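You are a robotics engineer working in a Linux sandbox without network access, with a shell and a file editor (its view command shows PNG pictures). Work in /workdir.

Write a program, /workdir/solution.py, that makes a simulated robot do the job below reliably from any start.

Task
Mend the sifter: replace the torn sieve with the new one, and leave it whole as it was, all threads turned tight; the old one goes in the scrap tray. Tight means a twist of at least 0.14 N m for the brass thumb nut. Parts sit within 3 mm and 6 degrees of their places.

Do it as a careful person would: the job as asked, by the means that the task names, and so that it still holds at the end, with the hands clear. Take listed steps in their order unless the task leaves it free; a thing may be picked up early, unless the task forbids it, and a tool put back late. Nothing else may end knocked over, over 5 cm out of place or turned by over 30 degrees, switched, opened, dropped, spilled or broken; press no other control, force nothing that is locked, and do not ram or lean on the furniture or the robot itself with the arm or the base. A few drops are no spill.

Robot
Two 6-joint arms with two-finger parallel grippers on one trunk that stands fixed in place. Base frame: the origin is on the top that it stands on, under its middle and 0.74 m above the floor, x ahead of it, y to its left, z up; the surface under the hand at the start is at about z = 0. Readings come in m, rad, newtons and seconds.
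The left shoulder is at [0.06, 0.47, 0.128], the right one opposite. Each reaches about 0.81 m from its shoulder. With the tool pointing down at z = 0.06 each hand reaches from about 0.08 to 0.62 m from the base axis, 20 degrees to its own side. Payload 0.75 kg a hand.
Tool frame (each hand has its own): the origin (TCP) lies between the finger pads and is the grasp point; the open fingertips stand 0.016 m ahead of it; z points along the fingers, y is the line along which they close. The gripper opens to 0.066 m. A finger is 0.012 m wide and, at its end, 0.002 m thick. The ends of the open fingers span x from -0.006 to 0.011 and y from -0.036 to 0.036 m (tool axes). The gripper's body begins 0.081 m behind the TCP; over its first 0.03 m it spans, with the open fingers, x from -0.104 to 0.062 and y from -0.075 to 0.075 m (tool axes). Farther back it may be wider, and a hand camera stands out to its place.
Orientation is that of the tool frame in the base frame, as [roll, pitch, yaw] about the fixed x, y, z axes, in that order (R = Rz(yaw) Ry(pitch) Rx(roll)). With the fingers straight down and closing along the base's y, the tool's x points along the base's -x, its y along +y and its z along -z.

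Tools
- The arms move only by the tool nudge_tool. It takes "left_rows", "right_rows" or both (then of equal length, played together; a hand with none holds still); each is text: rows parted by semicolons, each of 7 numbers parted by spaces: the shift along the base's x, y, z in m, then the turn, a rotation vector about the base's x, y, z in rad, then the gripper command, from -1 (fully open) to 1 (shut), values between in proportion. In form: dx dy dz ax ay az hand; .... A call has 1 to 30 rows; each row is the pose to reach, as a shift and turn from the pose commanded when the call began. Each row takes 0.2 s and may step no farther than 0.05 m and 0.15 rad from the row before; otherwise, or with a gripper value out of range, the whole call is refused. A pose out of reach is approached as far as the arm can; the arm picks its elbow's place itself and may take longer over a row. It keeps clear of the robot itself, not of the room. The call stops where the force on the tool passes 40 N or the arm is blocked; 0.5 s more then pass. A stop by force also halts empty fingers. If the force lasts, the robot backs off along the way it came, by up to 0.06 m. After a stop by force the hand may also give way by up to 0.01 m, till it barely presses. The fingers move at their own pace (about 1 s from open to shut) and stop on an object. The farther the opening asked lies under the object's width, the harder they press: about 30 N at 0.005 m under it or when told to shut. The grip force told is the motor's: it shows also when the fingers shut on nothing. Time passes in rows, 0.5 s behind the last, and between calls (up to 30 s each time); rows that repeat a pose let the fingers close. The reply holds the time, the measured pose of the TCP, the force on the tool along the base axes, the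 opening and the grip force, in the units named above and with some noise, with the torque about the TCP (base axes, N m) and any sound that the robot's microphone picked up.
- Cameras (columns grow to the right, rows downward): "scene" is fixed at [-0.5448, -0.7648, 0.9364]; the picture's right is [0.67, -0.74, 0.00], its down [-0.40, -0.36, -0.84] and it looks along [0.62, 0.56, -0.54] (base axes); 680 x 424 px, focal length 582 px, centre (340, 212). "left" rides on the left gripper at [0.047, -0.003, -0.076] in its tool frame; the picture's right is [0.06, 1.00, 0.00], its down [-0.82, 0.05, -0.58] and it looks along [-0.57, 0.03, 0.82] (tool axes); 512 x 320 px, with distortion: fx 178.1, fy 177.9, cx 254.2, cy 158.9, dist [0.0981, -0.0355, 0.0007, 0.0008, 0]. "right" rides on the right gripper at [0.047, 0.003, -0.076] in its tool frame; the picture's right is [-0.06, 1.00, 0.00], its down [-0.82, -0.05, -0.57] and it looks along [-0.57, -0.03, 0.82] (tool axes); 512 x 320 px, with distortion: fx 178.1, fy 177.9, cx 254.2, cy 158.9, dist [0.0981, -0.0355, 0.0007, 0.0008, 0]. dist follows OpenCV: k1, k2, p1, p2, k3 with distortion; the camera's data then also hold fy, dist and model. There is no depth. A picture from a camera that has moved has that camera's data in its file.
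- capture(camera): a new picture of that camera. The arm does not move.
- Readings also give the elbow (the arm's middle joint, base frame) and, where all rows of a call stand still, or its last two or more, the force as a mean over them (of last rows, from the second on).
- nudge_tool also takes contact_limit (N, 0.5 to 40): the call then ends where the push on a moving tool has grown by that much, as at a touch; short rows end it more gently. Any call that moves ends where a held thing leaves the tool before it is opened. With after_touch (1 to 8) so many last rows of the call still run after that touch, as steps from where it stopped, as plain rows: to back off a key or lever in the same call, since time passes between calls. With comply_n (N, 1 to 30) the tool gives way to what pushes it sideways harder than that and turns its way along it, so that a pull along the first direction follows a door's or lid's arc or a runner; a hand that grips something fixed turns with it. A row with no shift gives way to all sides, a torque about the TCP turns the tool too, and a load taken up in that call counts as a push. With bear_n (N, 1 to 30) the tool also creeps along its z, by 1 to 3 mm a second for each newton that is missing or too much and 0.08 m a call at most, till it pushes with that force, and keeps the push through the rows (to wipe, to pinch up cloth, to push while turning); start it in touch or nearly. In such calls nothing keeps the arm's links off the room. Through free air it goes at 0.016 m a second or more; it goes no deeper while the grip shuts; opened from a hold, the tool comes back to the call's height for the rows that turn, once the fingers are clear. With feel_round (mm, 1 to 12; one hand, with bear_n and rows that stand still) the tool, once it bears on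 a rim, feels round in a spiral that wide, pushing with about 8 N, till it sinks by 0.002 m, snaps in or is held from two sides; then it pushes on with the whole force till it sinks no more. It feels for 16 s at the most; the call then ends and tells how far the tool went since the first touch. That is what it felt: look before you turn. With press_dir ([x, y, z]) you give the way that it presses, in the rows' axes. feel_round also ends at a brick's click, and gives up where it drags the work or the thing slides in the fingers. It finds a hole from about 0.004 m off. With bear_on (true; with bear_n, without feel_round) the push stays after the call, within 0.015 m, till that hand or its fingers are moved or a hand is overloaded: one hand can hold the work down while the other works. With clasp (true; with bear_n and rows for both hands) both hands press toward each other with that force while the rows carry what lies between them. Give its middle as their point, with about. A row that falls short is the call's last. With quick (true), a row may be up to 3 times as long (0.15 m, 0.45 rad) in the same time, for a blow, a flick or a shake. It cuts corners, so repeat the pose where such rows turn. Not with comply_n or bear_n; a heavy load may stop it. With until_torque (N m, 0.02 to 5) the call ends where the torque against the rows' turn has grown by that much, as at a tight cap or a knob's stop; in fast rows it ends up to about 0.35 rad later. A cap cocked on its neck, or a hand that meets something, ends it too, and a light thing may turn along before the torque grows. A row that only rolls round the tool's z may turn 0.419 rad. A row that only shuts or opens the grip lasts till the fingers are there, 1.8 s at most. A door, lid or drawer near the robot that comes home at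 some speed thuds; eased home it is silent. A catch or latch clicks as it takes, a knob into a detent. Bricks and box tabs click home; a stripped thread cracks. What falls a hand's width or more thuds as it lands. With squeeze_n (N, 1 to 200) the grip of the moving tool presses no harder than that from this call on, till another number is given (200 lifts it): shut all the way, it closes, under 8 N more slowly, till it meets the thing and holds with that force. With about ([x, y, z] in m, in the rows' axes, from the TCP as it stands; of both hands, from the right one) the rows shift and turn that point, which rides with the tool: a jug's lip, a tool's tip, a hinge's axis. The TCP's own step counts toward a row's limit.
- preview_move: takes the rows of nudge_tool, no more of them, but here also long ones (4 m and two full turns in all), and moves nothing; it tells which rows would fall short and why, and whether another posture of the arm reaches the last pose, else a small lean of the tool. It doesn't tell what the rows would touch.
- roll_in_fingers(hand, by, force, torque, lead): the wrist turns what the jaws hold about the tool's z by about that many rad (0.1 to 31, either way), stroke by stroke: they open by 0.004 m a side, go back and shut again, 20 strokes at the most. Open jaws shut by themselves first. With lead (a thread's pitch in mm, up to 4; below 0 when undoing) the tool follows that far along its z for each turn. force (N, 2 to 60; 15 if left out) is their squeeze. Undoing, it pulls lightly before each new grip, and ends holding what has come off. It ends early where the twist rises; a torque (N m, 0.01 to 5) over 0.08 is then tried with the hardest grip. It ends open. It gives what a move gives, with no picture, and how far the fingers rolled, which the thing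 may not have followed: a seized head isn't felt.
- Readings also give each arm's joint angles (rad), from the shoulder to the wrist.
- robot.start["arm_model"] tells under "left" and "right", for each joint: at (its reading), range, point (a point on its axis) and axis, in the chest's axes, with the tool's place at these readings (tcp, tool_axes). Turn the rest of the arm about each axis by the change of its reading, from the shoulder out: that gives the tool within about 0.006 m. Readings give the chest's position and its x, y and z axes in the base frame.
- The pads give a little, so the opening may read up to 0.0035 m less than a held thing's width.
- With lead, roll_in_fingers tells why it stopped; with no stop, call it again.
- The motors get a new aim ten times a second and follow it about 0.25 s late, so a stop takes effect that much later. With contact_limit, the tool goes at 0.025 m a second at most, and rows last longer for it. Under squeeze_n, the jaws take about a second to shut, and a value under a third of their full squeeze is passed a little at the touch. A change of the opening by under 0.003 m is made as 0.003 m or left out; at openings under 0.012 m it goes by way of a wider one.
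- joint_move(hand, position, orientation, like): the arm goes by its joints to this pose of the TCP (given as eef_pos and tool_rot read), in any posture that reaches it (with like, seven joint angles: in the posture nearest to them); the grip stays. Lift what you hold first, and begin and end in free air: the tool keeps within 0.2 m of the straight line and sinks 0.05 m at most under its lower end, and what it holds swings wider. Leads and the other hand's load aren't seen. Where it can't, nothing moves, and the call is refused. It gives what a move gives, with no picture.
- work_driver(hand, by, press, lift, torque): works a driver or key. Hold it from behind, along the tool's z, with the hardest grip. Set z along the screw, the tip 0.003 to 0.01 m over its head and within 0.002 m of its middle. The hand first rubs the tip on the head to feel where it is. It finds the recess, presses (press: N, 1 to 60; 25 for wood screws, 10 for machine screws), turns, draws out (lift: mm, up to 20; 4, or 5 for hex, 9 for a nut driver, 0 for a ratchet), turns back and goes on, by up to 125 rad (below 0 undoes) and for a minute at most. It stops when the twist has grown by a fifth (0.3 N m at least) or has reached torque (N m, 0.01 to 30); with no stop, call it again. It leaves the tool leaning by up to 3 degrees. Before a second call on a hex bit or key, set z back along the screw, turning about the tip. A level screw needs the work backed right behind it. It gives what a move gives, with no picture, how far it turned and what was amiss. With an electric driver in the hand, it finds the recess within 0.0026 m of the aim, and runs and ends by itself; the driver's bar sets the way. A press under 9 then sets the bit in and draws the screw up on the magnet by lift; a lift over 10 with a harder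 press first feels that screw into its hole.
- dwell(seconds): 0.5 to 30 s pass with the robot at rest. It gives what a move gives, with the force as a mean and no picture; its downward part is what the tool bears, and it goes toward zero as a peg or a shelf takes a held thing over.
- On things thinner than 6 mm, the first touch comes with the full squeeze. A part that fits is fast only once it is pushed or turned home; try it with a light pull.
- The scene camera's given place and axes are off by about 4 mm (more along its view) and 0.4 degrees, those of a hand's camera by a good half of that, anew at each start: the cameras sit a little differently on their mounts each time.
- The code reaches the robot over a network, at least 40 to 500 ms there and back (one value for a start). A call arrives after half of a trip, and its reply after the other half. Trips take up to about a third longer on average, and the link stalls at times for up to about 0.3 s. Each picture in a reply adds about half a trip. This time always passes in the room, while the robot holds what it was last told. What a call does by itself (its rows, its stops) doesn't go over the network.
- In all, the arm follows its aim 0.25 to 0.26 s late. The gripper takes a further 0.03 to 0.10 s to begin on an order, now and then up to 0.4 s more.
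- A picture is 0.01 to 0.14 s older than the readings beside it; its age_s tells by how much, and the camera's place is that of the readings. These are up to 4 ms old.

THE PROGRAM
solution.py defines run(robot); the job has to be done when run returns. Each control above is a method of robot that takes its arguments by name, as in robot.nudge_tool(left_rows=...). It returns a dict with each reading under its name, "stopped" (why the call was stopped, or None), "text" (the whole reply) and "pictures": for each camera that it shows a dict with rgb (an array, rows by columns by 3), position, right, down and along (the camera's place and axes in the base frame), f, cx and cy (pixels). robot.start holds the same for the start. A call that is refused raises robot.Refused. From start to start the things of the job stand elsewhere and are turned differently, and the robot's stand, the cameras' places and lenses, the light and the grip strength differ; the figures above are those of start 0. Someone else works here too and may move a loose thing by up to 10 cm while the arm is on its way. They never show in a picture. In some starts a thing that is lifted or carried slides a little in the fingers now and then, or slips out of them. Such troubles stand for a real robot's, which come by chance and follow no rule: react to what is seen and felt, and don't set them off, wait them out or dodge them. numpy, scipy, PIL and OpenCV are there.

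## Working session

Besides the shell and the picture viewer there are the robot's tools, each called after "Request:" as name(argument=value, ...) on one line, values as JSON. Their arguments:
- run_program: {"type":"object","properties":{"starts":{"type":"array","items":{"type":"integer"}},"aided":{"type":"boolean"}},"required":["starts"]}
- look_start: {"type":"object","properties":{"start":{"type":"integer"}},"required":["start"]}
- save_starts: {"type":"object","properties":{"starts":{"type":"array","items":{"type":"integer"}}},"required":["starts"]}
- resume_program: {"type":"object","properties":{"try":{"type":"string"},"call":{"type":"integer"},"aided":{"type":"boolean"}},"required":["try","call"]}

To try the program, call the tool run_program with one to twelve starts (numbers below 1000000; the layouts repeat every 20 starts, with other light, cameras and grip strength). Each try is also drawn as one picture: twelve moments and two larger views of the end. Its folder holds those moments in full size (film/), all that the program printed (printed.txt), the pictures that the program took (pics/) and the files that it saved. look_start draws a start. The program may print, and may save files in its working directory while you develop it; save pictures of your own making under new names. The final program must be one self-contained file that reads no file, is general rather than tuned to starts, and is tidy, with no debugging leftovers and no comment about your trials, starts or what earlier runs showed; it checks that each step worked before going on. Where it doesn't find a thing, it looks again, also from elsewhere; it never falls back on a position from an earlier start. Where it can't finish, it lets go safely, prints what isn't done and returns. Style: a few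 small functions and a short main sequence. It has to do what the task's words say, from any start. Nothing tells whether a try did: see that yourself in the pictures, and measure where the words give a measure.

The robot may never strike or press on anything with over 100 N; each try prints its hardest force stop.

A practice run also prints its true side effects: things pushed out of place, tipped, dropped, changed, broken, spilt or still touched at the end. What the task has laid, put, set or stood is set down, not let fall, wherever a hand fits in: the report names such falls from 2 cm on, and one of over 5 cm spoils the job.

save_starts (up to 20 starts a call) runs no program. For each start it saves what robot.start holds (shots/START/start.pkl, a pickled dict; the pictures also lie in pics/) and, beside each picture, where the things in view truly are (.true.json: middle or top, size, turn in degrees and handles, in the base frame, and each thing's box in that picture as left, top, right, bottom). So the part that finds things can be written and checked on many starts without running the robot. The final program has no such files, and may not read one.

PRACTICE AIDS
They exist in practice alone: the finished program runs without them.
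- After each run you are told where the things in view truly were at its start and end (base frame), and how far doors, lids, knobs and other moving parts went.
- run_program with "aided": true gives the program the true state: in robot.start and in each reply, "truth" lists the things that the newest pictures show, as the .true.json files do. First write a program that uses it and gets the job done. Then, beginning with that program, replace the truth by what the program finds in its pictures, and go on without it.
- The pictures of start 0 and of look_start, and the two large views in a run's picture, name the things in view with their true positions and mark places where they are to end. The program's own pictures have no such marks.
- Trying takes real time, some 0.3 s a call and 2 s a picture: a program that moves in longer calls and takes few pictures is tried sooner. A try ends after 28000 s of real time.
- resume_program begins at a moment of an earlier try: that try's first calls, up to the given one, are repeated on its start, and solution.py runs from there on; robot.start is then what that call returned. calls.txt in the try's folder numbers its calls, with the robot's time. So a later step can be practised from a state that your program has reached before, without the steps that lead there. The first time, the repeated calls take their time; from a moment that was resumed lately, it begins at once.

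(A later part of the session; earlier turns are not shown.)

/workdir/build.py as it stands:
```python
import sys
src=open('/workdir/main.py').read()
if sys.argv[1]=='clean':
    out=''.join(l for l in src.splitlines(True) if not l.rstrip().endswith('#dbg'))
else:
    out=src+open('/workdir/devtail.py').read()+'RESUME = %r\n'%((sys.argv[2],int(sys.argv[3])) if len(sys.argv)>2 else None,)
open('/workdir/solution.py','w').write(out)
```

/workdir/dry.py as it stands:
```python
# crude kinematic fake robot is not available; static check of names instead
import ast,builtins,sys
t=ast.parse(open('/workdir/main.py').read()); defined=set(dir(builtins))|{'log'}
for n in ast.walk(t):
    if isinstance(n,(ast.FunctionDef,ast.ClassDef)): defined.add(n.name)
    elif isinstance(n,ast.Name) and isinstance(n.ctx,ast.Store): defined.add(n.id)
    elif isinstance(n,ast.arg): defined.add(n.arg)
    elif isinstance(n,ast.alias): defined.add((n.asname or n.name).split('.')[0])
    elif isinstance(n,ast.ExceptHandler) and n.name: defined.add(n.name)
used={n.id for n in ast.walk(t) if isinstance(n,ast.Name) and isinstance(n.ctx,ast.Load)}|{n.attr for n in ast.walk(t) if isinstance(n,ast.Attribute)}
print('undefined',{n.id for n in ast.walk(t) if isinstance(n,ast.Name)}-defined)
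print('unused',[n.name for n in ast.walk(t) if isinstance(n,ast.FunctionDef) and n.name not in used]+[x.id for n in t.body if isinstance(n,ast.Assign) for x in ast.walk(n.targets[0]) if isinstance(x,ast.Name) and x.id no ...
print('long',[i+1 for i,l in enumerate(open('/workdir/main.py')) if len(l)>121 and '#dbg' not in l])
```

```bash
cd /workdir && cat devtail.py && cat dev.py 2>/dev/null | head -80; cat lg.sh; cat cl.py; ls runs; sed -n 165,190p runs/020_start19/calls.txt | cut -c1-150
```

```text
# ---- dev only
import pickle, traceback
np.set_printoptions(suppress=True, precision=2, linewidth=200, sign=' ')
_run = run
REC = None
OUT = None
def log(*a):
    print('%3d %5.0f' % (len(REC.calls), REC.clock), *a, file=OUT, flush=True)
class Done(BaseException): pass
class Recorder:
    def __init__(s, robot, resume=None):
        s.robot = robot; s.calls = []; s.old = []; s.clock = 0; s.npic = 0
        s.Refused = robot.Refused if robot else type('Refused', (Exception,), {})
        if resume:
            s.start, old = pickle.load(open(f'/workdir/runs/{resume[0]}/rec.pkl', 'rb')); s.old = old[:resume[1]]
        else: s.start = robot.start
    def __getattr__(s, name):
        def call(**k):
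            i = len(s.calls)
            if i < len(s.old):
                assert s.old[i][0] == name, (i, name, s.old[i][0]); r = s.old[i][2]
            elif s.robot is None: raise Done()
            else: r = getattr(s.robot, name)(**k)
            s.calls.append((name, k, r)); s.clock = r.get('clock', s.clock)
            for l in r['text'].split('\n'):
                if any(w in l for w in ('thud', 'crack', 'click', 'sound', 'heard')): log('    SOUND', l[:200])
            if r.get('truth') and name == 'capture':
                log('      T', *['%s %s %s %s' % (t['name'].split()[-1 if 'sieve' not in t['name'] else 0], np.round(np.array(t['centre']) * 1e3).astype(int).tolist(), t['yaw'], t['tilt']) for t in r['truth'] if t['name'] in ('brass thumb nut', 'yellow sweeper', 'new sieve', 'torn sieve')])
            return r
        return call
def run(robot, out='out.txt'):
    global REC, OUT
    REC = Recorder(robot, RESUME); OUT = open(out, 'w')
    try: _run(REC)
    except Exception: log(traceback.format_exc()); raise
    finally:
        if robot: pickle.dump((REC.start, REC.calls), open('rec.pkl', 'wb'))
import pickle
class Done(BaseException): pass
class Recorder:
    def __init__(s,robot,resume=None):
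        s.robot=robot; s.calls=[]; s.old=[]; s.Refused=robot.Refused if robot else type('Refused',(Exception,),{})
        if resume:
            s.start,old=pickle.load(open(f'/workdir/runs/{resume[0]}/rec.pkl','rb')); s.old=old[:resume[1]]
        else: s.start=robot.start
    def __getattr__(s,name):
        def call(**k):
            i=len(s.calls)
            if i<len(s.old):
                assert s.old[i][0]==name,(i,name,s.old[i][0]); r=s.old[i][2]
            elif s.robot is None: raise Done()
            else: r=getattr(s.robot,name)(**k)
            s.calls.append((name,k,r)); return r
        return call
    def save(s): pickle.dump((s.start,s.calls),open('rec.pkl','wb'))
#!/bin/bash
# lg.sh run from to [extra grep -v]
awk -v a=$2 -v b=$3 '$1+0>=a && $1+0<=b && $1 ~ /^[0-9]+$/' runs/$1/out.txt | grep -v -E "${4:-ZZZ}" | sed 's/stopped in row \([0-9]*\) ([a-z]* hand): /r\1 /; s/the force on the tool changed by as much as was asked/FORCE/; s/; the commanded pose now lies on the row.s line, as far along as the tool got/ (line)/; s/; the commanded pose is now the measured one/ (meas)/; s/  */ /g; s/\[ /[/g' | cut -c1-${W:-170}
import pickle,sys,numpy as np
np.set_printoptions(suppress=True,precision=1,linewidth=220)
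run,a,b=sys.argv[1],int(sys.argv[2]),int(sys.argv[3])
s,c=pickle.load(open(f'/workdir/runs/{run}/rec.pkl','rb'))
for i in range(a-1,min(b,len(c))):
    n,k,r=c[i]
    if n=='capture':
        print(i+1,'cap',*['%s %s y%s t%s'%(t['name'].split()[-1],np.round(np.array(t['centre'])*1e3,1).tolist(),t['yaw'],t['tilt']) for t in r.get('truth') or [] if any(w in t['name'] for w in sys.argv[4:])]); continue
    sd='left' if 'left_rows' in k else 'right'
    rows=k.get(sd+'_rows','').split(';'); last=np.array(rows[-1].split(),float)
    print(i+1,sd[0],'n%d'%len(rows),last[:3]*1e3,np.round(last[3:],2).tolist(),{kk:v for kk,v in k.items() if 'rows' not in kk},'->',np.array(r[sd+'_eef_pos'])*1e3,np.round(r[sd+'_tool_rot'],2).tolist(),'j6 %.2f'%r[sd+'_joint angles'][6],'w%.1f'%(r[sd+'_width']*1e3),r[sd+'_wrist_force'],(r['stopped'] or '')[:60])
002_start0
003_start0
004_start2
004_start3
005_start2
006_start2
007_start0
007_start3
007_start7
007_start8
008_start8
009_start8
010_start8
011_start8
012_start8
013_start8
014_start3
014_start8
015_start3
016_start0
016_start1
016_start10
016_start13
016_start4
016_start5
016_start6
016_start9
017_start1
017_start11
017_start12
017_start13
017_start14
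017_start16
017_start17
017_start4
017_start5
017_start6
018_start11
019_start11
020_start12
020_start15
020_start18
020_start19
020_start20
020_start21
020_start22
020_start23
020_start24
020_start25
020_start26
020_start27
165 228.5 s nudge_tool
166 229.9 s nudge_tool
167 230.8 s nudge_tool
168 231.8 s nudge_tool
169 233.6 s nudge_tool
170 233.6 s capture
171 236.1 s nudge_tool
172 238.3 s nudge_tool
173 240.0 s nudge_tool
174 241.4 s nudge_tool
175 242.8 s nudge_tool
176 242.8 s capture
177 244.3 s nudge_tool
178 244.4 s capture
179 245.8 s nudge_tool
180 245.8 s capture
181 246.1 s capture
182 247.2 s nudge_tool
183 247.3 s capture
184 247.5 s capture
185 248.9 s nudge_tool
186 248.9 s capture
187 252.1 s nudge_tool
188 252.2 s capture
189 255.7 s nudge_tool
190 255.9 s capture
```

```bash
cd /workdir && ./lg.sh 020_start19 160 200; echo ------; ./lg.sh 020_start22 95 120
```

```text
161 225 T new [388, 184, 20] -11.0 0 sweeper [265, -8, 104] -90.0 0 nut [55, -229, 7] 20.0 0 torn [265, -10, 84] -90.0 0
161 225 glimpse sifter s 1.37 [266.86 -21.37 107.52] 0
161 225 measure sifter q 0.96 [267.46 -22.17 107.65] [-0.35 -0.18 0. ]
161 225 level right [267.09 -21.45 107.67] [1.27 -3.69 -0.01]
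163 227 T new [388, 184, 20] -11.0 0 sweeper [265, -8, 104] -90.0 0 nut [55, -229, 7] 20.0 0 torn [265, -10, 84] -90.0 0
163 227 glimpse sifter s 1.08 [267.09 -23.45 107.67] 0
163 227 measure sifter q 0.94 [266.93 -21.21 107.46] [0.34 0.2 0. ]
163 227 level right [267.19 -21.66 107.48] [0.93 -3.89 0. ]
164 227 T new [388, 184, 20] -11.0 0 sweeper [265, -8, 104] -90.0 0 nut [55, -229, 7] 20.0 0 torn [265, -10, 84] -90.0 0
164 227 on post? sweeper q 0.80 s 0.20 [0.21 -0.07 0.89] -2.5
164 227 pick sweeper right [267.29 -19.21 133.4 ]
168 232 trimmed [-0.61 0.59 0.6 ]
170 234 T new [388, 184, 20] -11.0 0 sweeper [266, -8, 104] -90.0 0 nut [55, -229, 7] 20.0 0 torn [265, -10, 84] -90.0 0
170 234 held sweeper q 0.88 [1.26 -0.05 5.87] [0.02 0.07 -3.49] w 0.0270
172 238 stopped: r6 the held thing left the tool (meas) [270.1 -15.8 239.7] [-0.5, 0.1, 0.2]
172 238 SLIPPED sweeper [270.1 -15.8 239.7]
176 243 T new [388, 184, 20] -11.0 0 sweeper [271, 2, 126] -56.0 88 nut [55, -229, 7] 20.0 0 torn [265, -10, 84] -90.0 0
176 243 glimpse sifter s 1.24 [267.19 -21.66 107.48] 0
178 244 T new [388, 184, 20] -11.0 0 sweeper [271, 2, 126] -56.0 88 nut [55, -229, 7] 20.0 0 torn [265, -10, 84] -90.0 0
178 244 glimpse sifter s 1.45 [267.19 -21.66 107.48] 0
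178 244 measure sifter q 1.00 [267.28 -22. 107.72] [-0.23 -0.19 -0. ]
178 244 level right [266.89 -21.54 107.72] [1.16 -3.7 -0.01]
180 246 T new [388, 184, 20] -11.0 0 sweeper [271, 2, 126] -56.0 88 nut [55, -229, 7] 20.0 0 torn [265, -10, 84] -90.0 0
180 246 glimpse sifter s 1.27 [266.89 -19.54 107.72] 0
180 246 measure sifter q 1.00 [266.87 -21.04 107.35] [0.14 0.26 -0. ]
180 246 level right [267.2 -21.22 107.36] [1.02 -3.95 0. ]
181 246 T new [388, 184, 20] -11.0 0 sweeper [271, 2, 126] -56.0 88 nut [55, -229, 7] 20.0 0 torn [265, -10, 84] -90.0 0
181 246 on post? sweeper q 0.29 s -0.04 [-1.38 -3.11 9.77] -18.3
183 247 T new [388, 184, 20] -11.0 0 sweeper [271, 2, 126] -56.0 88 nut [55, -229, 7] 20.0 0 torn [265, -10, 84] -90.0 0
183 247 glimpse sifter s 1.35 [267.2 -21.22 107.36] 0
183 247 measure sifter q 1.00 [267.41 -21.16 107.45] [0.04 -0.1 0. ]
183 247 level right [267.27 -21.21 107.45] [0.98 -3.85 0. ]
184 247 T new [388, 184, 20] -11.0 0 sweeper [271, 2, 126] -56.0 88 nut [55, -229, 7] 20.0 0 torn [265, -10, 84] -90.0 0
184 247 on post? sweeper q 0.33 s -0.05 [-2.11 -6.36 24.17] -17.5
186 249 T new [388, 184, 20] -11.0 0 sweeper [271, 2, 126] -56.0 88 nut [55, -229, 7] 20.0 0 torn [265, -10, 84] -90.0 0
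186 249 glimpse sweeper s -0.00 [127.27 -161.21 56.85] -180
188 252 T new [388, 184, 20] -11.0 0 sweeper [271, 2, 126] -56.0 88 nut [55, -229, 7] 20.0 0 torn [265, -10, 84] -90.0 0
188 252 glimpse sweeper s -0.00 [267.27 -114.54 56.85] -180
190 256 T new [388, 184, 20] -11.0 0 sweeper [271, 2, 126] -56.0 88 nut [55, -229, 7] 20.0 0 torn [265, -10, 84] -90.0 0
190 256 glimpse sweeper s -0.00 [127.27 -161.21 56.85] -180
192 261 T new [388, 184, 20] -11.0 0 sweeper [271, 2, 126] -56.0 88 nut [55, -229, 7] 20.0 0 torn [265, -10, 84] -90.0 0
192 261 glimpse sweeper s -0.00 [-40. -380. 56.85] -180
194 265 T new [388, 184, 20] -11.0 0 sweeper [271, 2, 126] -56.0 88 nut [55, -229, 7] 20.0 0 torn [265, -10, 84] -90.0 0
194 265 glimpse sweeper s 0.00 [-40. -380. 56.85] -180
196 269 T new [388, 184, 20] -11.0 0 sweeper [271, 2, 126] -56.0 88 nut [55, -229, 7] 20.0 0 torn [265, -10, 84] -90.0 0
196 269 glimpse sweeper s -0.00 [-40. -380. 56.85] -180
198 273 T new [388, 184, 20] -11.0 0 sweeper [271, 2, 126] -56.0 88 nut [55, -229, 7] 20.0 0 torn [265, -10, 84] -90.0 0
198 273 glimpse sweeper s 0.00 [-40. -380. 56.85] -180
200 278 T new [388, 184, 20] -11.0 0 sweeper [271, 2, 126] -56.0 88 nut [55, -229, 7] 20.0 0 torn [265, -10, 84] -90.0 0
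200 278 glimpse sweeper s -0.00 [127.27 -161.21 56.85] -180
------
 98 163 T new [265, 253, 20] 15.0 0 sweeper [315, 42, 104] -90.0 0 nut [315, 40, 138] -25.0 0 torn [315, 40, 84] -90.0 0
 98 163 glimpse sifter s 1.28 [314.43 34.93 103.71] 0
 98 163 measure sifter q 1.00 [314.55 36.45 103.71] [0.11 -0.04 0. ]
 98 163 level left [314.5 36.31 103.7 ] [0.95 0.8 -0. ]
 99 163 T new [265, 253, 20] 15.0 0 sweeper [315, 42, 104] -90.0 0 nut [315, 40, 138] -25.0 0 torn [315, 40, 84] -90.0 0
 99 163 on post? thumb nut q 0.84 s 0.50 [-0.41 0.48 6.6 ] 0.0
 99 163 pick thumb nut left [314.5 33.31 151.7 ]
103 168 trimmed [0.7 0.01 1. ]
105 170 T new [265, 253, 20] 15.0 0 sweeper [315, 42, 104] -90.0 0 nut [315, 40, 138] -22.0 0 torn [315, 40, 84] -90.0 0
105 170 held thumb nut q 0.88 [2.69 0.22 7.56] [-2.87 -0.26 -0. ] w 0.0255
108 173 T new [265, 253, 20] 15.0 0 sweeper [315, 42, 104] -90.0 0 nut [316, 41, 186] -22.0 0 torn [315, 40, 84] -90.0 0
108 173 held thumb nut q 0.88 [2.57 0.23 7.93] [-4.39 0.22 0.29] w 0.0255
109 176 stopped: r5 the held thing left the tool (meas) [214.9 119. 199.1] [0.3, 0.8, -0.9]
109 176 SLIPPED thumb nut [214.9 119. 199.1]
113 180 T new [265, 253, 20] 15.0 0 sweeper [315, 42, 104] -81.0 0 nut [323, 87, 75] 101.0 0 torn [315, 40, 84] -90.0 0
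113 180 glimpse thumb nut s 0.19 [234.9 183. 13.1] 0
115 182 T new [265, 253, 20] 15.0 0 sweeper [315, 42, 104] -81.0 0 nut [323, 87, 75] 101.0 0 torn [315, 40, 84] -90.0 0
115 182 glimpse thumb nut s 0.02 [226.9 59. 13.1] 0
117 185 T new [265, 253, 20] 15.0 0 sweeper [315, 42, 104] -81.0 0 nut [323, 87, 75] 101.0 0 torn [315, 40, 84] -90.0 0
117 185 glimpse thumb nut s 0.03 [224.9 35. 13.1] 0
119 189 T new [265, 253, 20] 15.0 0 sweeper [315, 42, 104] -81.0 0 nut [323, 87, 75] 101.0 0 torn [315, 40, 84] -90.0 0
119 189 glimpse thumb nut s 0.19 [233. -97.75 13.1 ] 0
```

```bash
cd /workdir && python3 build.py dev 020_start19 184 && python3 dry.py | tail -5
```

```text
undefined set()
unused ['run', '__init__', '__init__']
long [484, 549, 569, 689, 833]
```

Request:
resume_program(try="020_start19", call=184, aided=true)

```text
start 19: the program ran to its end; ended at 694 s after 397 calls; force stops 0; side effects: none; picture: runs/021_start19/film.png
truly, at the start (base frame, m): new sieve middle [0.316, 0.192, 0.02], turned -12.0 degrees; yellow sweeper middle [0.265, -0.008, 0.104], turned -90.0 degrees; brass thumb nut middle [0.265, -0.01, 0.132], turned -90.0 degrees; torn sieve middle [0.265, -0.01, 0.084], turned -90.0 degrees; scrap tray top [0.27, -0.23, 0.004], turned -90.0 degrees; sifter stand middle [0.265, -0.01, 0.068], turned -90.0 degrees; scrap tray middle [0.27, -0.23, 0.015], turned -90.0 degrees; leaflet middle [0.546, -0.107, 0.133], turned -82.0 degrees; filling nozzle middle [0.211, 0.354, 0.025], turned -65.0 degrees; black push cap middle [0.325, 0.365, 0.011], turned -90.0 degrees; pump barrel middle [0.205, 0.45, 0.043], turned -90.0 degrees; white piston middle [0.325, 0.45, 0.059], turned -90.0 degrees
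truly, at the end (base frame, m): new sieve middle [0.265, -0.01, 0.084], turned -26.0 degrees; yellow sweeper middle [0.265, -0.008, 0.104], turned -89.0 degrees; brass thumb nut middle [0.265, -0.01, 0.132], turned 30.0 degrees; torn sieve middle [0.269, -0.222, 0.024], turned -89.0 degrees; scrap tray top [0.27, -0.23, 0.004], turned -90.0 degrees; filling nozzle middle [0.211, 0.354, 0.025], turned -65.0 degrees; pump barrel middle [0.205, 0.45, 0.043], turned -90.0 degrees; scrap tray middle [0.27, -0.23, 0.015], turned -90.0 degrees; black push cap middle [0.325, 0.365, 0.011], turned -90.0 degrees; white piston middle [0.325, 0.45, 0.059], turned -90.0 degrees; sifter stand middle [0.265, -0.01, 0.068], turned -90.0 degrees; leaflet middle [0.546, -0.107, 0.133], turned -82.0 degrees
```

```bash
cd /workdir && ./lg.sh 021_start19 184 330 "trimmed|level|measure sifter|glimpse sifter"
```

```text
184 247 T new [388, 184, 20] -11.0 0 sweeper [271, 2, 126] -56.0 88 nut [55, -229, 7] 20.0 0 torn [265, -10, 84] -90.0 0
184 247 on post? sweeper q 0.33 s -0.05 [-2.11 -6.36 24.17] -17.5
186 257 T new [388, 184, 20] -11.0 0 sweeper [271, 2, 126] -56.0 88 nut [55, -229, 7] 20.0 0 torn [265, -10, 84] -90.0 0
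186 257 glimpse sweeper s -0.00 [127.27 -161.21 56.85] -180
188 259 T new [388, 184, 20] -11.0 0 sweeper [271, 2, 126] -56.0 88 nut [55, -229, 7] 20.0 0 torn [265, -10, 84] -90.0 0
188 259 glimpse sweeper s -0.00 [263.38 -114.54 56.85] -180
190 263 T new [388, 184, 20] -11.0 0 sweeper [271, 2, 126] -56.0 88 nut [55, -229, 7] 20.0 0 torn [265, -10, 84] -90.0 0
190 263 glimpse sweeper s -0.00 [127.27 -161.21 56.85] -180
192 268 T new [388, 184, 20] -11.0 0 sweeper [271, 2, 126] -56.0 88 nut [55, -229, 7] 20.0 0 torn [265, -10, 84] -90.0 0
192 268 glimpse sweeper s -0.00 [-40. -380. 56.85] -180
194 271 T new [388, 184, 20] -11.0 0 sweeper [271, 2, 126] -56.0 88 nut [55, -229, 7] 20.0 0 torn [265, -10, 84] -90.0 0
194 271 glimpse sweeper s 0.00 [-40. -380. 56.85] -180
196 275 T new [388, 184, 20] -11.0 0 sweeper [271, 2, 126] -56.0 88 nut [55, -229, 7] 20.0 0 torn [265, -10, 84] -90.0 0
196 275 glimpse sweeper s -0.00 [-40. -380. 56.85] -180
198 279 T new [388, 184, 20] -11.0 0 sweeper [271, 2, 126] -56.0 88 nut [55, -229, 7] 20.0 0 torn [265, -10, 84] -90.0 0
198 279 glimpse sweeper s 0.00 [-40. -380. 56.85] -180
200 284 T new [388, 184, 20] -11.0 0 sweeper [271, 2, 126] -56.0 88 nut [55, -229, 7] 20.0 0 torn [265, -10, 84] -90.0 0
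200 284 glimpse sweeper s -0.00 [127.27 -161.21 56.85] -180
202 287 T new [388, 184, 20] -11.0 0 sweeper [271, 2, 126] -56.0 88 nut [55, -229, 7] 20.0 0 torn [265, -10, 84] -90.0 0
202 287 glimpse sweeper s 0.00 [259.49 -114.54 56.85] -180
204 290 T new [388, 184, 20] -11.0 0 sweeper [271, 2, 126] -56.0 88 nut [55, -229, 7] 20.0 0 torn [265, -10, 84] -90.0 0
204 290 glimpse sweeper s -0.00 [127.27 -161.21 56.85] -180
206 296 T new [388, 184, 20] -11.0 0 sweeper [271, 2, 126] -56.0 88 nut [55, -229, 7] 20.0 0 torn [265, -10, 84] -90.0 0
206 296 glimpse sweeper s -0.00 [-40. -380. 56.85] -180
208 299 T new [388, 184, 20] -11.0 0 sweeper [271, 2, 126] -56.0 88 nut [55, -229, 7] 20.0 0 torn [265, -10, 84] -90.0 0
208 299 glimpse sweeper s 0.00 [-40. -380. 56.85] -180
210 303 T new [388, 184, 20] -11.0 0 sweeper [271, 2, 126] -56.0 88 nut [55, -229, 7] 20.0 0 torn [265, -10, 84] -90.0 0
210 303 glimpse sweeper s -0.00 [-40. -380. 56.85] -180
212 307 T new [388, 184, 20] -11.0 0 sweeper [271, 2, 126] -56.0 88 nut [55, -229, 7] 20.0 0 torn [265, -10, 84] -90.0 0
212 307 glimpse sweeper s 0.00 [-40. -380. 56.85] -180
214 312 T new [388, 184, 20] -11.0 0 sweeper [271, 2, 126] -56.0 88 nut [55, -229, 7] 20.0 0 torn [265, -10, 84] -90.0 0
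216 314 T new [388, 184, 20] -11.0 0 sweeper [271, 2, 126] -56.0 88 nut [55, -229, 7] 20.0 0 torn [265, -10, 84] -90.0 0
218 316 T new [388, 184, 20] -11.0 0 sweeper [271, 2, 126] -56.0 88 nut [55, -229, 7] 20.0 0 torn [265, -10, 84] -90.0 0
220 317 T new [388, 184, 20] -11.0 0 sweeper [271, 2, 126] -56.0 88 nut [55, -229, 7] 20.0 0 torn [265, -10, 84] -90.0 0
220 317 fallen sweeper q 0.63 [290.03 1.56 133.82] axis [0.79 0.61 0.04]
288 317 chose 1.91 clear 2.7 [290.58 -2.71 143.83] z [-0.23 0.26 -0.94] x [-0.78 -0.63 0.02] of 176
293 337 T new [388, 184, 20] -11.0 0 sweeper [271, 2, 126] -56.0 88 nut [55, -229, 7] 20.0 0 torn [265, -10, 84] -90.0 0
293 337 near q 0.79 [288.88 5.22 135.67] axis [0.8 0.6 0.04]
304 351 chose 1.13 clear 17.0 [77.12 -149.1 67.92] z [0.29 0.87 -0.41] x [-0.13 -0.39 -0.91] of 78
307 358 stopped: r6 FORCE (line) [76.6 -145.2 74.3] [-0.3, 0.6, 1.4]
312 366 T new [388, 184, 20] -11.0 0 sweeper [45, -163, 34] -108.0 0 nut [55, -229, 7] 20.0 0 torn [265, -10, 84] -90.0 0
312 366 glimpse sweeper s 1.10 [49.9 -180.22 56.85] -20
314 369 T new [388, 184, 20] -11.0 0 sweeper [45, -163, 34] -108.0 0 nut [55, -229, 7] 20.0 0 torn [265, -10, 84] -90.0 0
314 369 glimpse sweeper s 1.29 [49.9 -180.22 56.85] -20
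314 369 measure sweeper q 0.92 [49.54 -179.6 55.74] [-0.17 -0.22 -21.8 ]
316 371 T new [388, 184, 20] -11.0 0 sweeper [45, -163, 34] -108.0 0 nut [55, -229, 7] 20.0 0 torn [265, -10, 84] -90.0 0
316 371 glimpse sweeper s 1.31 [49.54 -177.6 56.85] -20
316 371 measure sweeper q 0.86 [49.31 -177.66 55.58] [-0.13 -0.26 -21.87]
316 371 STEP scrap torn sieve
319 376 T new [388, 184, 20] -11.0 0 sweeper [45, -163, 34] -108.0 0 nut [55, -229, 7] 20.0 0 torn [265, -10, 84] -90.0 0
319 376 glimpse scrap tray s 0.85 [271.22 -228.89 32.85] -5
321 378 T new [388, 184, 20] -11.0 0 sweeper [45, -163, 34] -108.0 0 nut [55, -229, 7] 20.0 0 torn [265, -10, 84] -90.0 0
321 378 glimpse scrap tray s 0.86 [267.22 -228.89 32.85] -5
323 380 T new [388, 184, 20] -11.0 0 sweeper [45, -163, 34] -108.0 0 nut [55, -229, 7] 20.0 0 torn [265, -10, 84] -90.0 0
325 382 T new [388, 184, 20] -11.0 0 sweeper [45, -163, 34] -108.0 0 nut [55, -229, 7] 20.0 0 torn [265, -10, 84] -90.0 0
327 383 T new [388, 184, 20] -11.0 0 sweeper [45, -163, 34] -108.0 0 nut [55, -229, 7] 20.0 0 torn [265, -10, 84] -90.0 0
328 383 T new [388, 184, 20] -11.0 0 sweeper [45, -163, 34] -108.0 0 nut [55, -229, 7] 20.0 0 torn [265, -10, 84] -90.0 0
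328 383 on post? torn sieve q 0.88 s 0.06 [0.12 0.06 -1.69] -0.0
328 383 pick torn sieve right [266.96 -18.44 101.56]
```

View /workdir/runs/021_start19/film.png

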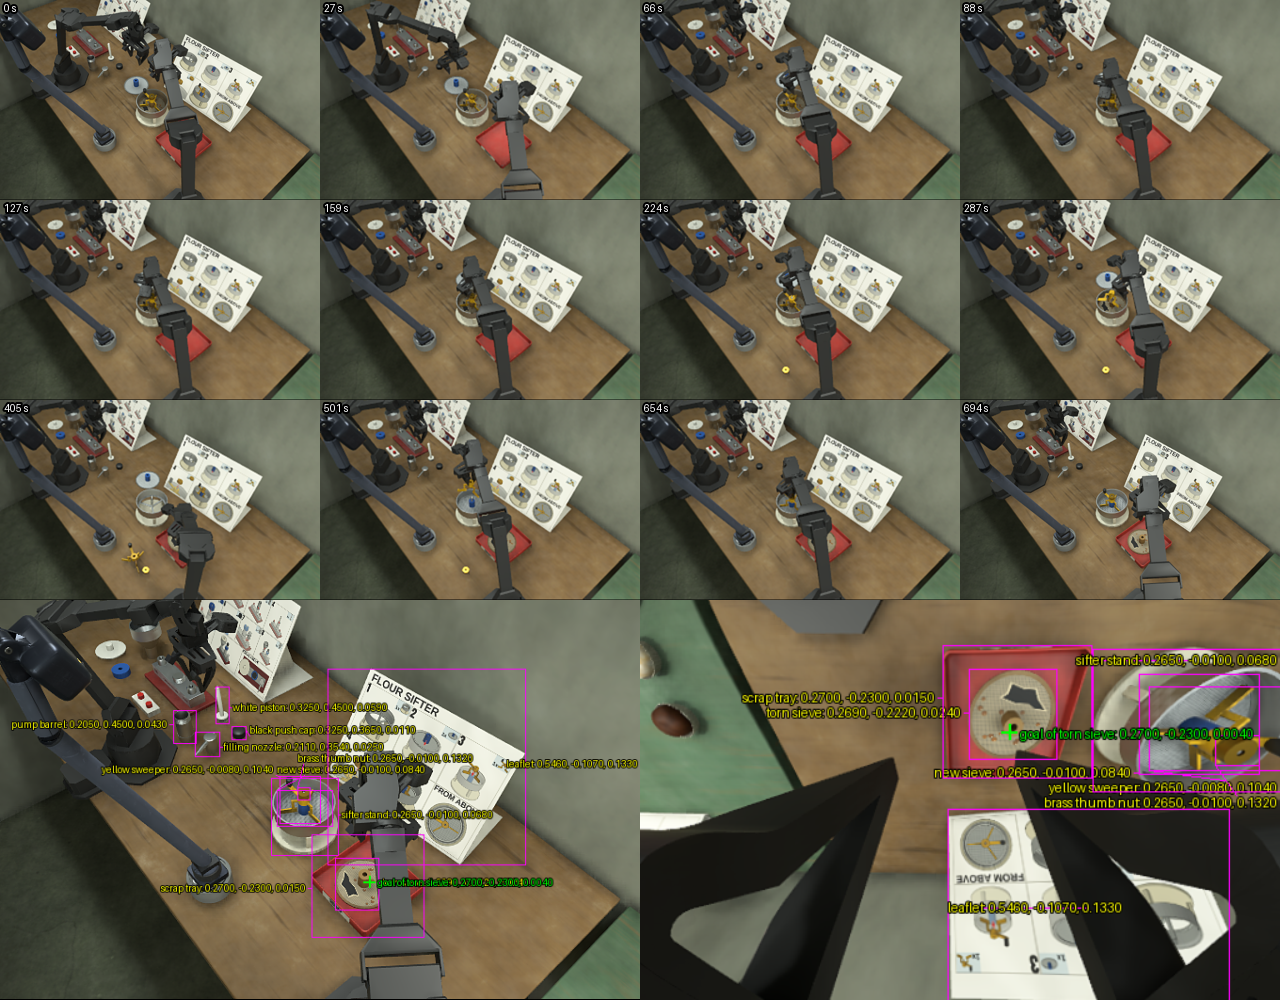

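```bash
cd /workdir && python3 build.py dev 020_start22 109
```

```text
(no output)
```

Request:
resume_program(try="020_start22", call=109, aided=true)

```text
start 22: the program ran to its end; ended at 615 s after 306 calls; force stops 0; side effects: none; picture: runs/022_start22/film.png
truly, at the start (base frame, m): new sieve middle [0.265, 0.253, 0.02], turned 15.0 degrees; yellow sweeper middle [0.315, 0.042, 0.104], turned -90.0 degrees; brass thumb nut middle [0.315, 0.04, 0.132], turned -90.0 degrees; torn sieve middle [0.315, 0.04, 0.084], turned -90.0 degrees; scrap tray top [0.32, -0.18, 0.004], turned -90.0 degrees; sifter stand middle [0.315, 0.04, 0.068], turned -90.0 degrees; scrap tray middle [0.32, -0.18, 0.015], turned -90.0 degrees; filling nozzle middle [0.261, 0.404, 0.025], turned -65.0 degrees; black push cap middle [0.375, 0.415, 0.011], turned -90.0 degrees; leaflet middle [0.608, -0.05, 0.133], turned -90.0 degrees; pump barrel middle [0.255, 0.5, 0.043], turned -90.0 degrees; white piston middle [0.375, 0.5, 0.059], turned -90.0 degrees
truly, at the end (base frame, m): new sieve middle [0.265, 0.253, 0.02], turned 15.0 degrees; yellow sweeper middle [0.091, 0.143, 0.034], turned -90.0 degrees; brass thumb nut middle [0.008, 0.282, 0.007], turned 122.0 degrees; torn sieve middle [0.315, 0.018, 0.084], turned -82.0 degrees; filling nozzle middle [0.261, 0.404, 0.025], turned -65.0 degrees; pump barrel middle [0.255, 0.5, 0.043], turned -90.0 degrees; scrap tray middle [0.32, -0.18, 0.015], turned -90.0 degrees; black push cap middle [0.375, 0.415, 0.011], turned -90.0 degrees; white piston middle [0.375, 0.5, 0.059], turned -90.0 degrees; sifter stand middle [0.315, 0.018, 0.068], turned -81.0 degrees
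Stopped: the torn sieve was not found
Not done: the thumb nut is not back on the post and tight
Not done: the sweeper is not back on the new sieve
Not done: the torn sieve is not in the scrap tray
Not done: the new sieve is not in the sifter
```

```bash
cd /workdir && ./lg.sh 022_start22 109 330 "trimmed|level|glimpse sifter" | sed 's/new \[265, 253, 20\] 15.0 0//'
```

```text
109 176 stopped: r5 the held thing left the tool (meas) [214.9 119. 199.1] [0.3, 0.8, -0.9]
109 176 SLIPPED thumb nut [214.9 119. 199.1]
113 185 T  sweeper [315, 42, 104] -81.0 0 nut [323, 87, 75] 101.0 0 torn [315, 40, 84] -90.0 0
115 187 T  sweeper [315, 42, 104] -81.0 0 nut [323, 87, 75] 101.0 0 torn [315, 40, 84] -90.0 0
115 187 measure sifter q 1.00 [315.04 35.93 103.92] [0.03 0.12 -0. ]
117 189 T  sweeper [315, 42, 104] -81.0 0 nut [323, 87, 75] 101.0 0 torn [315, 40, 84] -90.0 0
117 189 measure sifter q 1.00 [314.89 36.17 103.53] [-0.09 -0.11 0. ]
118 189 T  sweeper [315, 42, 104] -81.0 0 nut [323, 87, 75] 101.0 0 torn [315, 40, 84] -90.0 0
118 189 on post? thumb nut q 0.47 s -0.05 [0.13 0.84 4.06] 0.0
120 191 T  sweeper [315, 42, 104] -81.0 0 nut [323, 87, 75] 101.0 0 torn [315, 40, 84] -90.0 0
120 191 measure sifter q 1.00 [314.66 36.53 103.84] [0.03 0.02 0. ]
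121 191 T  sweeper [315, 42, 104] -81.0 0 nut [323, 87, 75] 101.0 0 torn [315, 40, 84] -90.0 0
121 191 on post? thumb nut q 0.36 s 0.46 [0.39 -4.34 -16.89] -0.0
123 193 T  sweeper [315, 42, 104] -81.0 0 nut [323, 87, 75] 101.0 0 torn [315, 40, 84] -90.0 0
123 193 glimpse thumb nut s 0.17 [376.68 -99.51 13.24] 0
125 195 T  sweeper [315, 42, 104] -81.0 0 nut [323, 87, 75] 101.0 0 torn [315, 40, 84] -90.0 0
125 195 glimpse thumb nut s 0.07 [414.68 -101.51 13.24] 0
127 197 T  sweeper [315, 42, 104] -81.0 0 nut [323, 87, 75] 101.0 0 torn [315, 40, 84] -90.0 0
127 197 glimpse thumb nut s 0.18 [236.68 -93.51 13.24] 0
129 202 T  sweeper [315, 42, 104] -81.0 0 nut [323, 87, 75] 101.0 0 torn [315, 40, 84] -90.0 0
129 202 glimpse thumb nut s 0.22 [233. -97.75 13.24] 0
131 204 T  sweeper [315, 42, 104] -81.0 0 nut [323, 87, 75] 101.0 0 torn [315, 40, 84] -90.0 0
131 204 glimpse thumb nut s 0.14 [229.75 -91.25 13.24] 0
133 207 T  sweeper [315, 42, 104] -81.0 0 nut [323, 87, 75] 101.0 0 torn [315, 40, 84] -90.0 0
133 207 glimpse thumb nut s 0.07 [220. 305.25 13.24] 0
135 210 T  sweeper [315, 42, 104] -81.0 0 nut [323, 87, 75] 101.0 0 torn [315, 40, 84] -90.0 0
135 210 glimpse thumb nut s 0.18 [229.75 -101. 13.24] 0
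137 215 T  sweeper [315, 42, 104] -81.0 0 nut [323, 87, 75] 101.0 0 torn [315, 40, 84] -90.0 0
137 215 glimpse thumb nut s 0.12 [378.68 -99.51 13.24] 0
139 217 T  sweeper [315, 42, 104] -81.0 0 nut [323, 87, 75] 101.0 0 torn [315, 40, 84] -90.0 0
139 217 glimpse thumb nut s 0.07 [414.68 -103.51 13.24] 0
141 219 T  sweeper [315, 42, 104] -81.0 0 nut [323, 87, 75] 101.0 0 torn [315, 40, 84] -90.0 0
141 219 glimpse thumb nut s 0.19 [234.68 -97.51 13.24] 0
143 223 T  sweeper [315, 42, 104] -81.0 0 nut [323, 87, 75] 101.0 0 torn [315, 40, 84] -90.0 0
143 223 glimpse thumb nut s 0.20 [233. -97.75 13.24] 0
145 226 T  sweeper [315, 42, 104] -81.0 0 nut [323, 87, 75] 101.0 0 torn [315, 40, 84] -90.0 0
145 226 glimpse thumb nut s 0.13 [226.5 -120.5 13.24] 0
147 229 T  sweeper [315, 42, 104] -81.0 0 nut [323, 87, 75] 101.0 0 torn [315, 40, 84] -90.0 0
147 229 glimpse thumb nut s 0.16 [226.5 308.5 13.24] 0
149 232 T  sweeper [315, 42, 104] -81.0 0 nut [323, 87, 75] 101.0 0 torn [315, 40, 84] -90.0 0
149 232 glimpse thumb nut s 0.20 [229.75 -97.75 13.24] 0
149 232 STEP take_off sweeper
151 236 T  sweeper [315, 42, 104] -81.0 0 nut [323, 87, 75] 101.0 0 torn [315, 40, 84] -90.0 0
153 238 T  sweeper [315, 42, 104] -81.0 0 nut [323, 87, 75] 101.0 0 torn [315, 40, 84] -90.0 0
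153 238 measure sifter q 1.00 [315.03 35.95 104.3 ] [-0.07 0.06 0. ]
155 240 T  sweeper [315, 42, 104] -81.0 0 nut [323, 87, 75] 101.0 0 torn [315, 40, 84] -90.0 0
155 240 measure sifter q 1.00 [314.93 36.47 103.83] [0.01 -0.06 -0. ]
156 240 T  sweeper [315, 42, 104] -81.0 0 nut [323, 87, 75] 101.0 0 torn [315, 40, 84] -90.0 0
156 240 on post? sweeper q 0.89 s 0.20 [0.33 -0.25 1.32] 8.7
156 240 pick sweeper left [315.13 34.57 130.29]
164 250 T  sweeper [315, 42, 104] -81.0 0 nut [323, 87, 75] 101.0 0 torn [315, 40, 84] -90.0 0
164 250 held sweeper q 0.73 [2.41 0.09 2.81] [-0.88 0.49 8.43] w 0.0272
167 255 T  sweeper [316, 40, 215] -81.0 0 nut [323, 87, 75] 101.0 0 torn [315, 40, 84] -90.0 0
167 255 held sweeper q 0.89 [2.15 -0.03 3.44] [-0.69 -0.62 8.88] w 0.0272
170 260 T  sweeper [93, 148, 83] -90.0 2 nut [323, 87, 75] 101.0 0 torn [315, 40, 84] -90.0 0
170 260 held sweeper q 0.82 [2.94 0.18 3.49] [-2.19 -0.37 0.58] w 0.0272
178 268 T  sweeper [92, 143, 36] -91.0 1 nut [323, 87, 75] 101.0 0 torn [315, 40, 84] -90.0 0
178 268 held sweeper q 0.87 [2.86 0.2 3.58] [-0.4 -0.36 -0.73] w 0.0272
178 268 lowered 8 [0.04 -2.25 1.44] [0.5, -0.8, 1.1]
182 273 T  sweeper [91, 143, 34] -90.0 0 nut [323, 87, 75] 101.0 0 torn [315, 40, 84] -90.0 0
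182 273 glimpse sweeper s 1.31 [88.04 137.75 53.23] 0
182 273 measure sweeper q 0.88 [88.55 138.24 53.03] [-0.31 0.09 -0.06]
185 278 T  sweeper [91, 143, 34] -90.0 0 nut [323, 87, 75] 101.0 0 torn [315, 40, 84] -90.0 0
187 280 T  sweeper [91, 143, 34] -90.0 0 nut [323, 87, 75] 101.0 0 torn [315, 40, 84] -90.0 0
189 282 T  sweeper [91, 143, 34] -90.0 0 nut [323, 87, 75] 101.0 0 torn [315, 40, 84] -90.0 0
191 284 T  sweeper [91, 143, 34] -90.0 0 nut [323, 87, 75] 101.0 0 torn [315, 40, 84] -90.0 0
191 284 fallen thumb nut q 0.66 [326.61 85.63 77.84] axis [0.89 0.35 -0.31]
192 284 chose 1.00 clear -6.7 [309.3 84.61 88.35] z [0.61 -0.38 -0.7 ] x [0.65 0.75 0.16] of 230
197 297 T  sweeper [91, 143, 34] -90.0 0 nut [323, 87, 75] 101.0 0 torn [315, 40, 84] -90.0 0
197 297 near q 0.02 [314.84 74.61 84.52] axis [-0.4 -0.78 0.48]
207 310 stopped: r6 FORCE (line) [302.3 83.9 105.1] [1.9, -1.6, -1.7]
217 325 SLIPPED thumb nut [310.2 83.1 86.7]
222 332 T  sweeper [91, 143, 34] -90.0 0 nut [315, 65, 75] 110.0 0 torn [315, 17, 84] -81.0 0
224 334 T  sweeper [91, 143, 34] -90.0 0 nut [315, 65, 75] 110.0 0 torn [315, 17, 84] -81.0 0
224 334 measure sifter q 1.00 [314.86 13.29 104.2 ] [0.01 0.08 -0. ]
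226 335 T  sweeper [91, 143, 34] -90.0 0 nut [315, 65, 75] 110.0 0 torn [315, 17, 84] -81.0 0
226 335 measure sifter q 1.00 [314.69 13.72 103.91] [0.04 -0.02 -0. ]
227 335 T  sweeper [91, 143, 34] -90.0 0 nut [315, 65, 75] 110.0 0 torn [315, 17, 84] -81.0 0
227 335 on post? thumb nut q 0.30 s -0.50 [0.76 6.92 14.79] 0.0
229 337 T  sweeper [91, 143, 34] -90.0 0 nut [315, 65, 75] 110.0 0 torn [315, 17, 84] -81.0 0
229 337 measure sifter q 1.00 [314.7 13.99 103.61] [0.01 -0.05 -0. ]
230 337 T  sweeper [91, 143, 34] -90.0 0 nut [315, 65, 75] 110.0 0 torn [315, 17, 84] -81.0 0
230 337 on post? thumb nut q 0.29 s -0.50 [-0.03 6.16 14.43] -0.0
232 339 T  sweeper [91, 143, 34] -90.0 0 nut [315, 65, 75] 110.0 0 torn [315, 17, 84] -81.0 0
232 339 glimpse thumb nut s 0.04 [186.64 45.98 13.01] 0
234 341 T  sweeper [91, 143, 34] -90.0 0 nut [315, 65, 75] 110.0 0 torn [315, 17, 84] -81.0 0
234 341 glimpse thumb nut s 0.12 [412.64 -120.02 13.01] 0
236 344 T  sweeper [91, 143, 34] -90.0 0 nut [315, 65, 75] 110.0 0 torn [315, 17, 84] -81.0 0
236 344 glimpse thumb nut s 0.23 [228.64 -120.02 13.01] 0
238 348 T  sweeper [91, 143, 34] -90.0 0 nut [315, 65, 75] 110.0 0 torn [315, 17, 84] -81.0 0
238 348 glimpse thumb nut s 0.22 [233. -97.75 13.01] 0
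240 351 T  sweeper [91, 143, 34] -90.0 0 nut [315, 65, 75] 110.0 0 torn [315, 17, 84] -81.0 0
240 351 glimpse thumb nut s 1.19 [93.25 123.25 13.01] 0
243 357 T  sweeper [91, 143, 34] -90.0 0 nut [315, 65, 75] 110.0 0 torn [315, 17, 84] -81.0 0
243 357 glimpse thumb nut s 1.17 [89.25 129.25 13.01] 0
243 357 measure thumb nut q 0.68 [88.84 138.19 53.68] [-0.01 -0.01 0. ]
246 363 T  sweeper [91, 143, 34] -90.0 0 nut [315, 65, 75] 110.0 0 torn [315, 17, 84] -81.0 0
246 363 glimpse thumb nut s 0.17 [226.5 308.5 13.01] 0
248 366 T  sweeper [91, 143, 34] -90.0 0 nut [315, 65, 75] 110.0 0 torn [315, 17, 84] -81.0 0
248 366 glimpse thumb nut s 0.67 [106.25 149.25 13.01] 0
251 372 T  sweeper [91, 143, 34] -90.0 0 nut [315, 65, 75] 110.0 0 torn [315, 17, 84] -81.0 0
251 372 glimpse thumb nut s 1.19 [84.25 119.25 13.01] 0
251 372 measure thumb nut q 0.32 [84.11 118.74 6.21] [0.03 0. 0. ]
254 376 T  sweeper [91, 143, 34] -90.0 0 nut [315, 65, 75] 110.0 0 torn [315, 17, 84] -81.0 0
254 376 glimpse thumb nut s 0.04 [186.64 45.98 13.01] 0
256 378 T  sweeper [91, 143, 34] -90.0 0 nut [315, 65, 75] 110.0 0 torn [315, 17, 84] -81.0 0
256 378 glimpse thumb nut s 0.10 [414.64 -122.02 13.01] 0
258 381 T  sweeper [91, 143, 34] -90.0 0 nut [315, 65, 75] 110.0 0 torn [315, 17, 84] -81.0 0
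258 381 glimpse thumb nut s 0.22 [230.64 -122.02 13.01] 0
260 385 T  sweeper [91, 143, 34] -90.0 0 nut [315, 65, 75] 110.0 0 torn [315, 17, 84] -81.0 0
260 385 glimpse thumb nut s 0.20 [233. -101. 13.01] 0
262 388 T  sweeper [91, 143, 34] -90.0 0 nut [315, 65, 75] 110.0 0 torn [315, 17, 84] -81.0 0
262 388 glimpse thumb nut s 1.14 [93.25 123.25 13.01] 0
265 393 T  sweeper [91, 143, 34] -90.0 0 nut [315, 65, 75] 110.0 0 torn [315, 17, 84] -81.0 0
265 393 glimpse thumb nut s 1.16 [89.25 129.25 13.01] 0
265 393 measure thumb nut q 0.70 [88.56 138.22 53.31] [-0.03 -0.01 0. ]
268 399 T  sweeper [91, 143, 34] -90.0 0 nut [315, 65, 75] 110.0 0 torn [315, 17, 84] -81.0 0
268 399 glimpse thumb nut s 0.07 [389. 71.25 13.01] 0
270 402 T  sweeper [91, 143, 34] -90.0 0 nut [315, 65, 75] 110.0 0 torn [315, 17, 84] -81.0 0
270 402 glimpse thumb nut s 0.59 [106.25 149.25 13.01] 0
273 408 T  sweeper [91, 143, 34] -90.0 0 nut [315, 65, 75] 110.0 0 torn [315, 17, 84] -81.0 0
273 408 glimpse thumb nut s 1.14 [82.25 119.25 13.01] 0
273 408 measure thumb nut q 0.36 [83. 119.34 6.88] [0.03 0. 0. ]
276 413 T  sweeper [91, 143, 34] -90.0 0 nut [315, 65, 75] 110.0 0 torn [315, 17, 84] -81.0 0
278 415 T  sweeper [91, 143, 34] -90.0 0 nut [315, 65, 75] 110.0 0 torn [315, 17, 84] -81.0 0
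280 417 T  sweeper [91, 143, 34] -90.0 0 nut [315, 65, 75] 110.0 0 torn [315, 17, 84] -81.0 0
282 419 T  sweeper [91, 143, 34] -90.0 0 nut [315, 65, 75] 110.0 0 torn [315, 17, 84] -81.0 0
282 419 fallen thumb nut q 0.78 [317.03 59.26 65.54] axis [0.27 -0.13 -0.95]
283 419 chose 0.33 clear 2.6 [313.53 55.93 85.55] z [0.17 0.15 -0.97] x [-0.35 0.93 0.08] of 418
288 430 T  sweeper [91, 143, 34] -90.0 0 nut [315, 65, 75] 110.0 0 torn [315, 17, 84] -81.0 0
288 430 near q 0.89 [313.79 61.47 78.77] axis [-0.24 0.09 0.97]
305 453 chose 0.06 clear 5.7 [58.8 230.9 22.3] z [-0.13 0.22 -0.97] x [-0.49 0.83 0.26] of 78
312 465 T  sweeper [91, 143, 34] -90.0 0 nut [60, 236, 7] 126.0 0 torn [315, 18, 84] -82.0 0
312 465 glimpse thumb nut s 1.27 [92.8 112.9 13.01] 0
315 469 T  sweeper [91, 143, 34] -90.0 0 nut [60, 236, 7] 126.0 0 torn [315, 18, 84] -82.0 0
315 469 glimpse thumb nut s 1.16 [90.8 130.9 13.01] 0
315 469 measure thumb nut q 0.75 [88.66 138.21 53.64] [0.01 0.01 0. ]
318 474 T  sweeper [91, 143, 34] -90.0 0 nut [60, 236, 7] 126.0 0 torn [315, 18, 84] -82.0 0
318 474 glimpse thumb nut s 1.13 [54.8 228.9 13.01] 0
321 478 T  sweeper [91, 143, 34] -90.0 0 nut [60, 236, 7] 126.0 0 torn [315, 18, 84] -82.0 0
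321 478 glimpse thumb nut s 1.67 [56.8 232.9 13.01] 0
321 478 measure thumb nut q 0.85 [56.91 232.97 14.26] [-0.01 0.01 -0. ]
323 479 T  sweeper [91, 143, 34] -90.0 0 nut [8, 282, 7] 122.0 0 torn [315, 18, 84] -82.0 0
323 479 glimpse thumb nut s 0.40 [18.91 270.97 13.01] 0
326 483 T  sweeper [91, 143, 34] -90.0 0 nut [8, 282, 7] 122.0 0 torn [315, 18, 84] -82.0 0
326 483 glimpse thumb nut s 1.18 [92.8 124.9 13.01] 0
329 486 T  sweeper [91, 143, 34] -90.0 0 nut [8, 282, 7] 122.0 0 torn [315, 18, 84] -82.0 0
329 486 glimpse thumb nut s 1.15 [88.8 128.9 13.01] 0
329 486 measure thumb nut q 0.30 [94.49 124.74 5.76] [-0.01 0.01 0. ]
```

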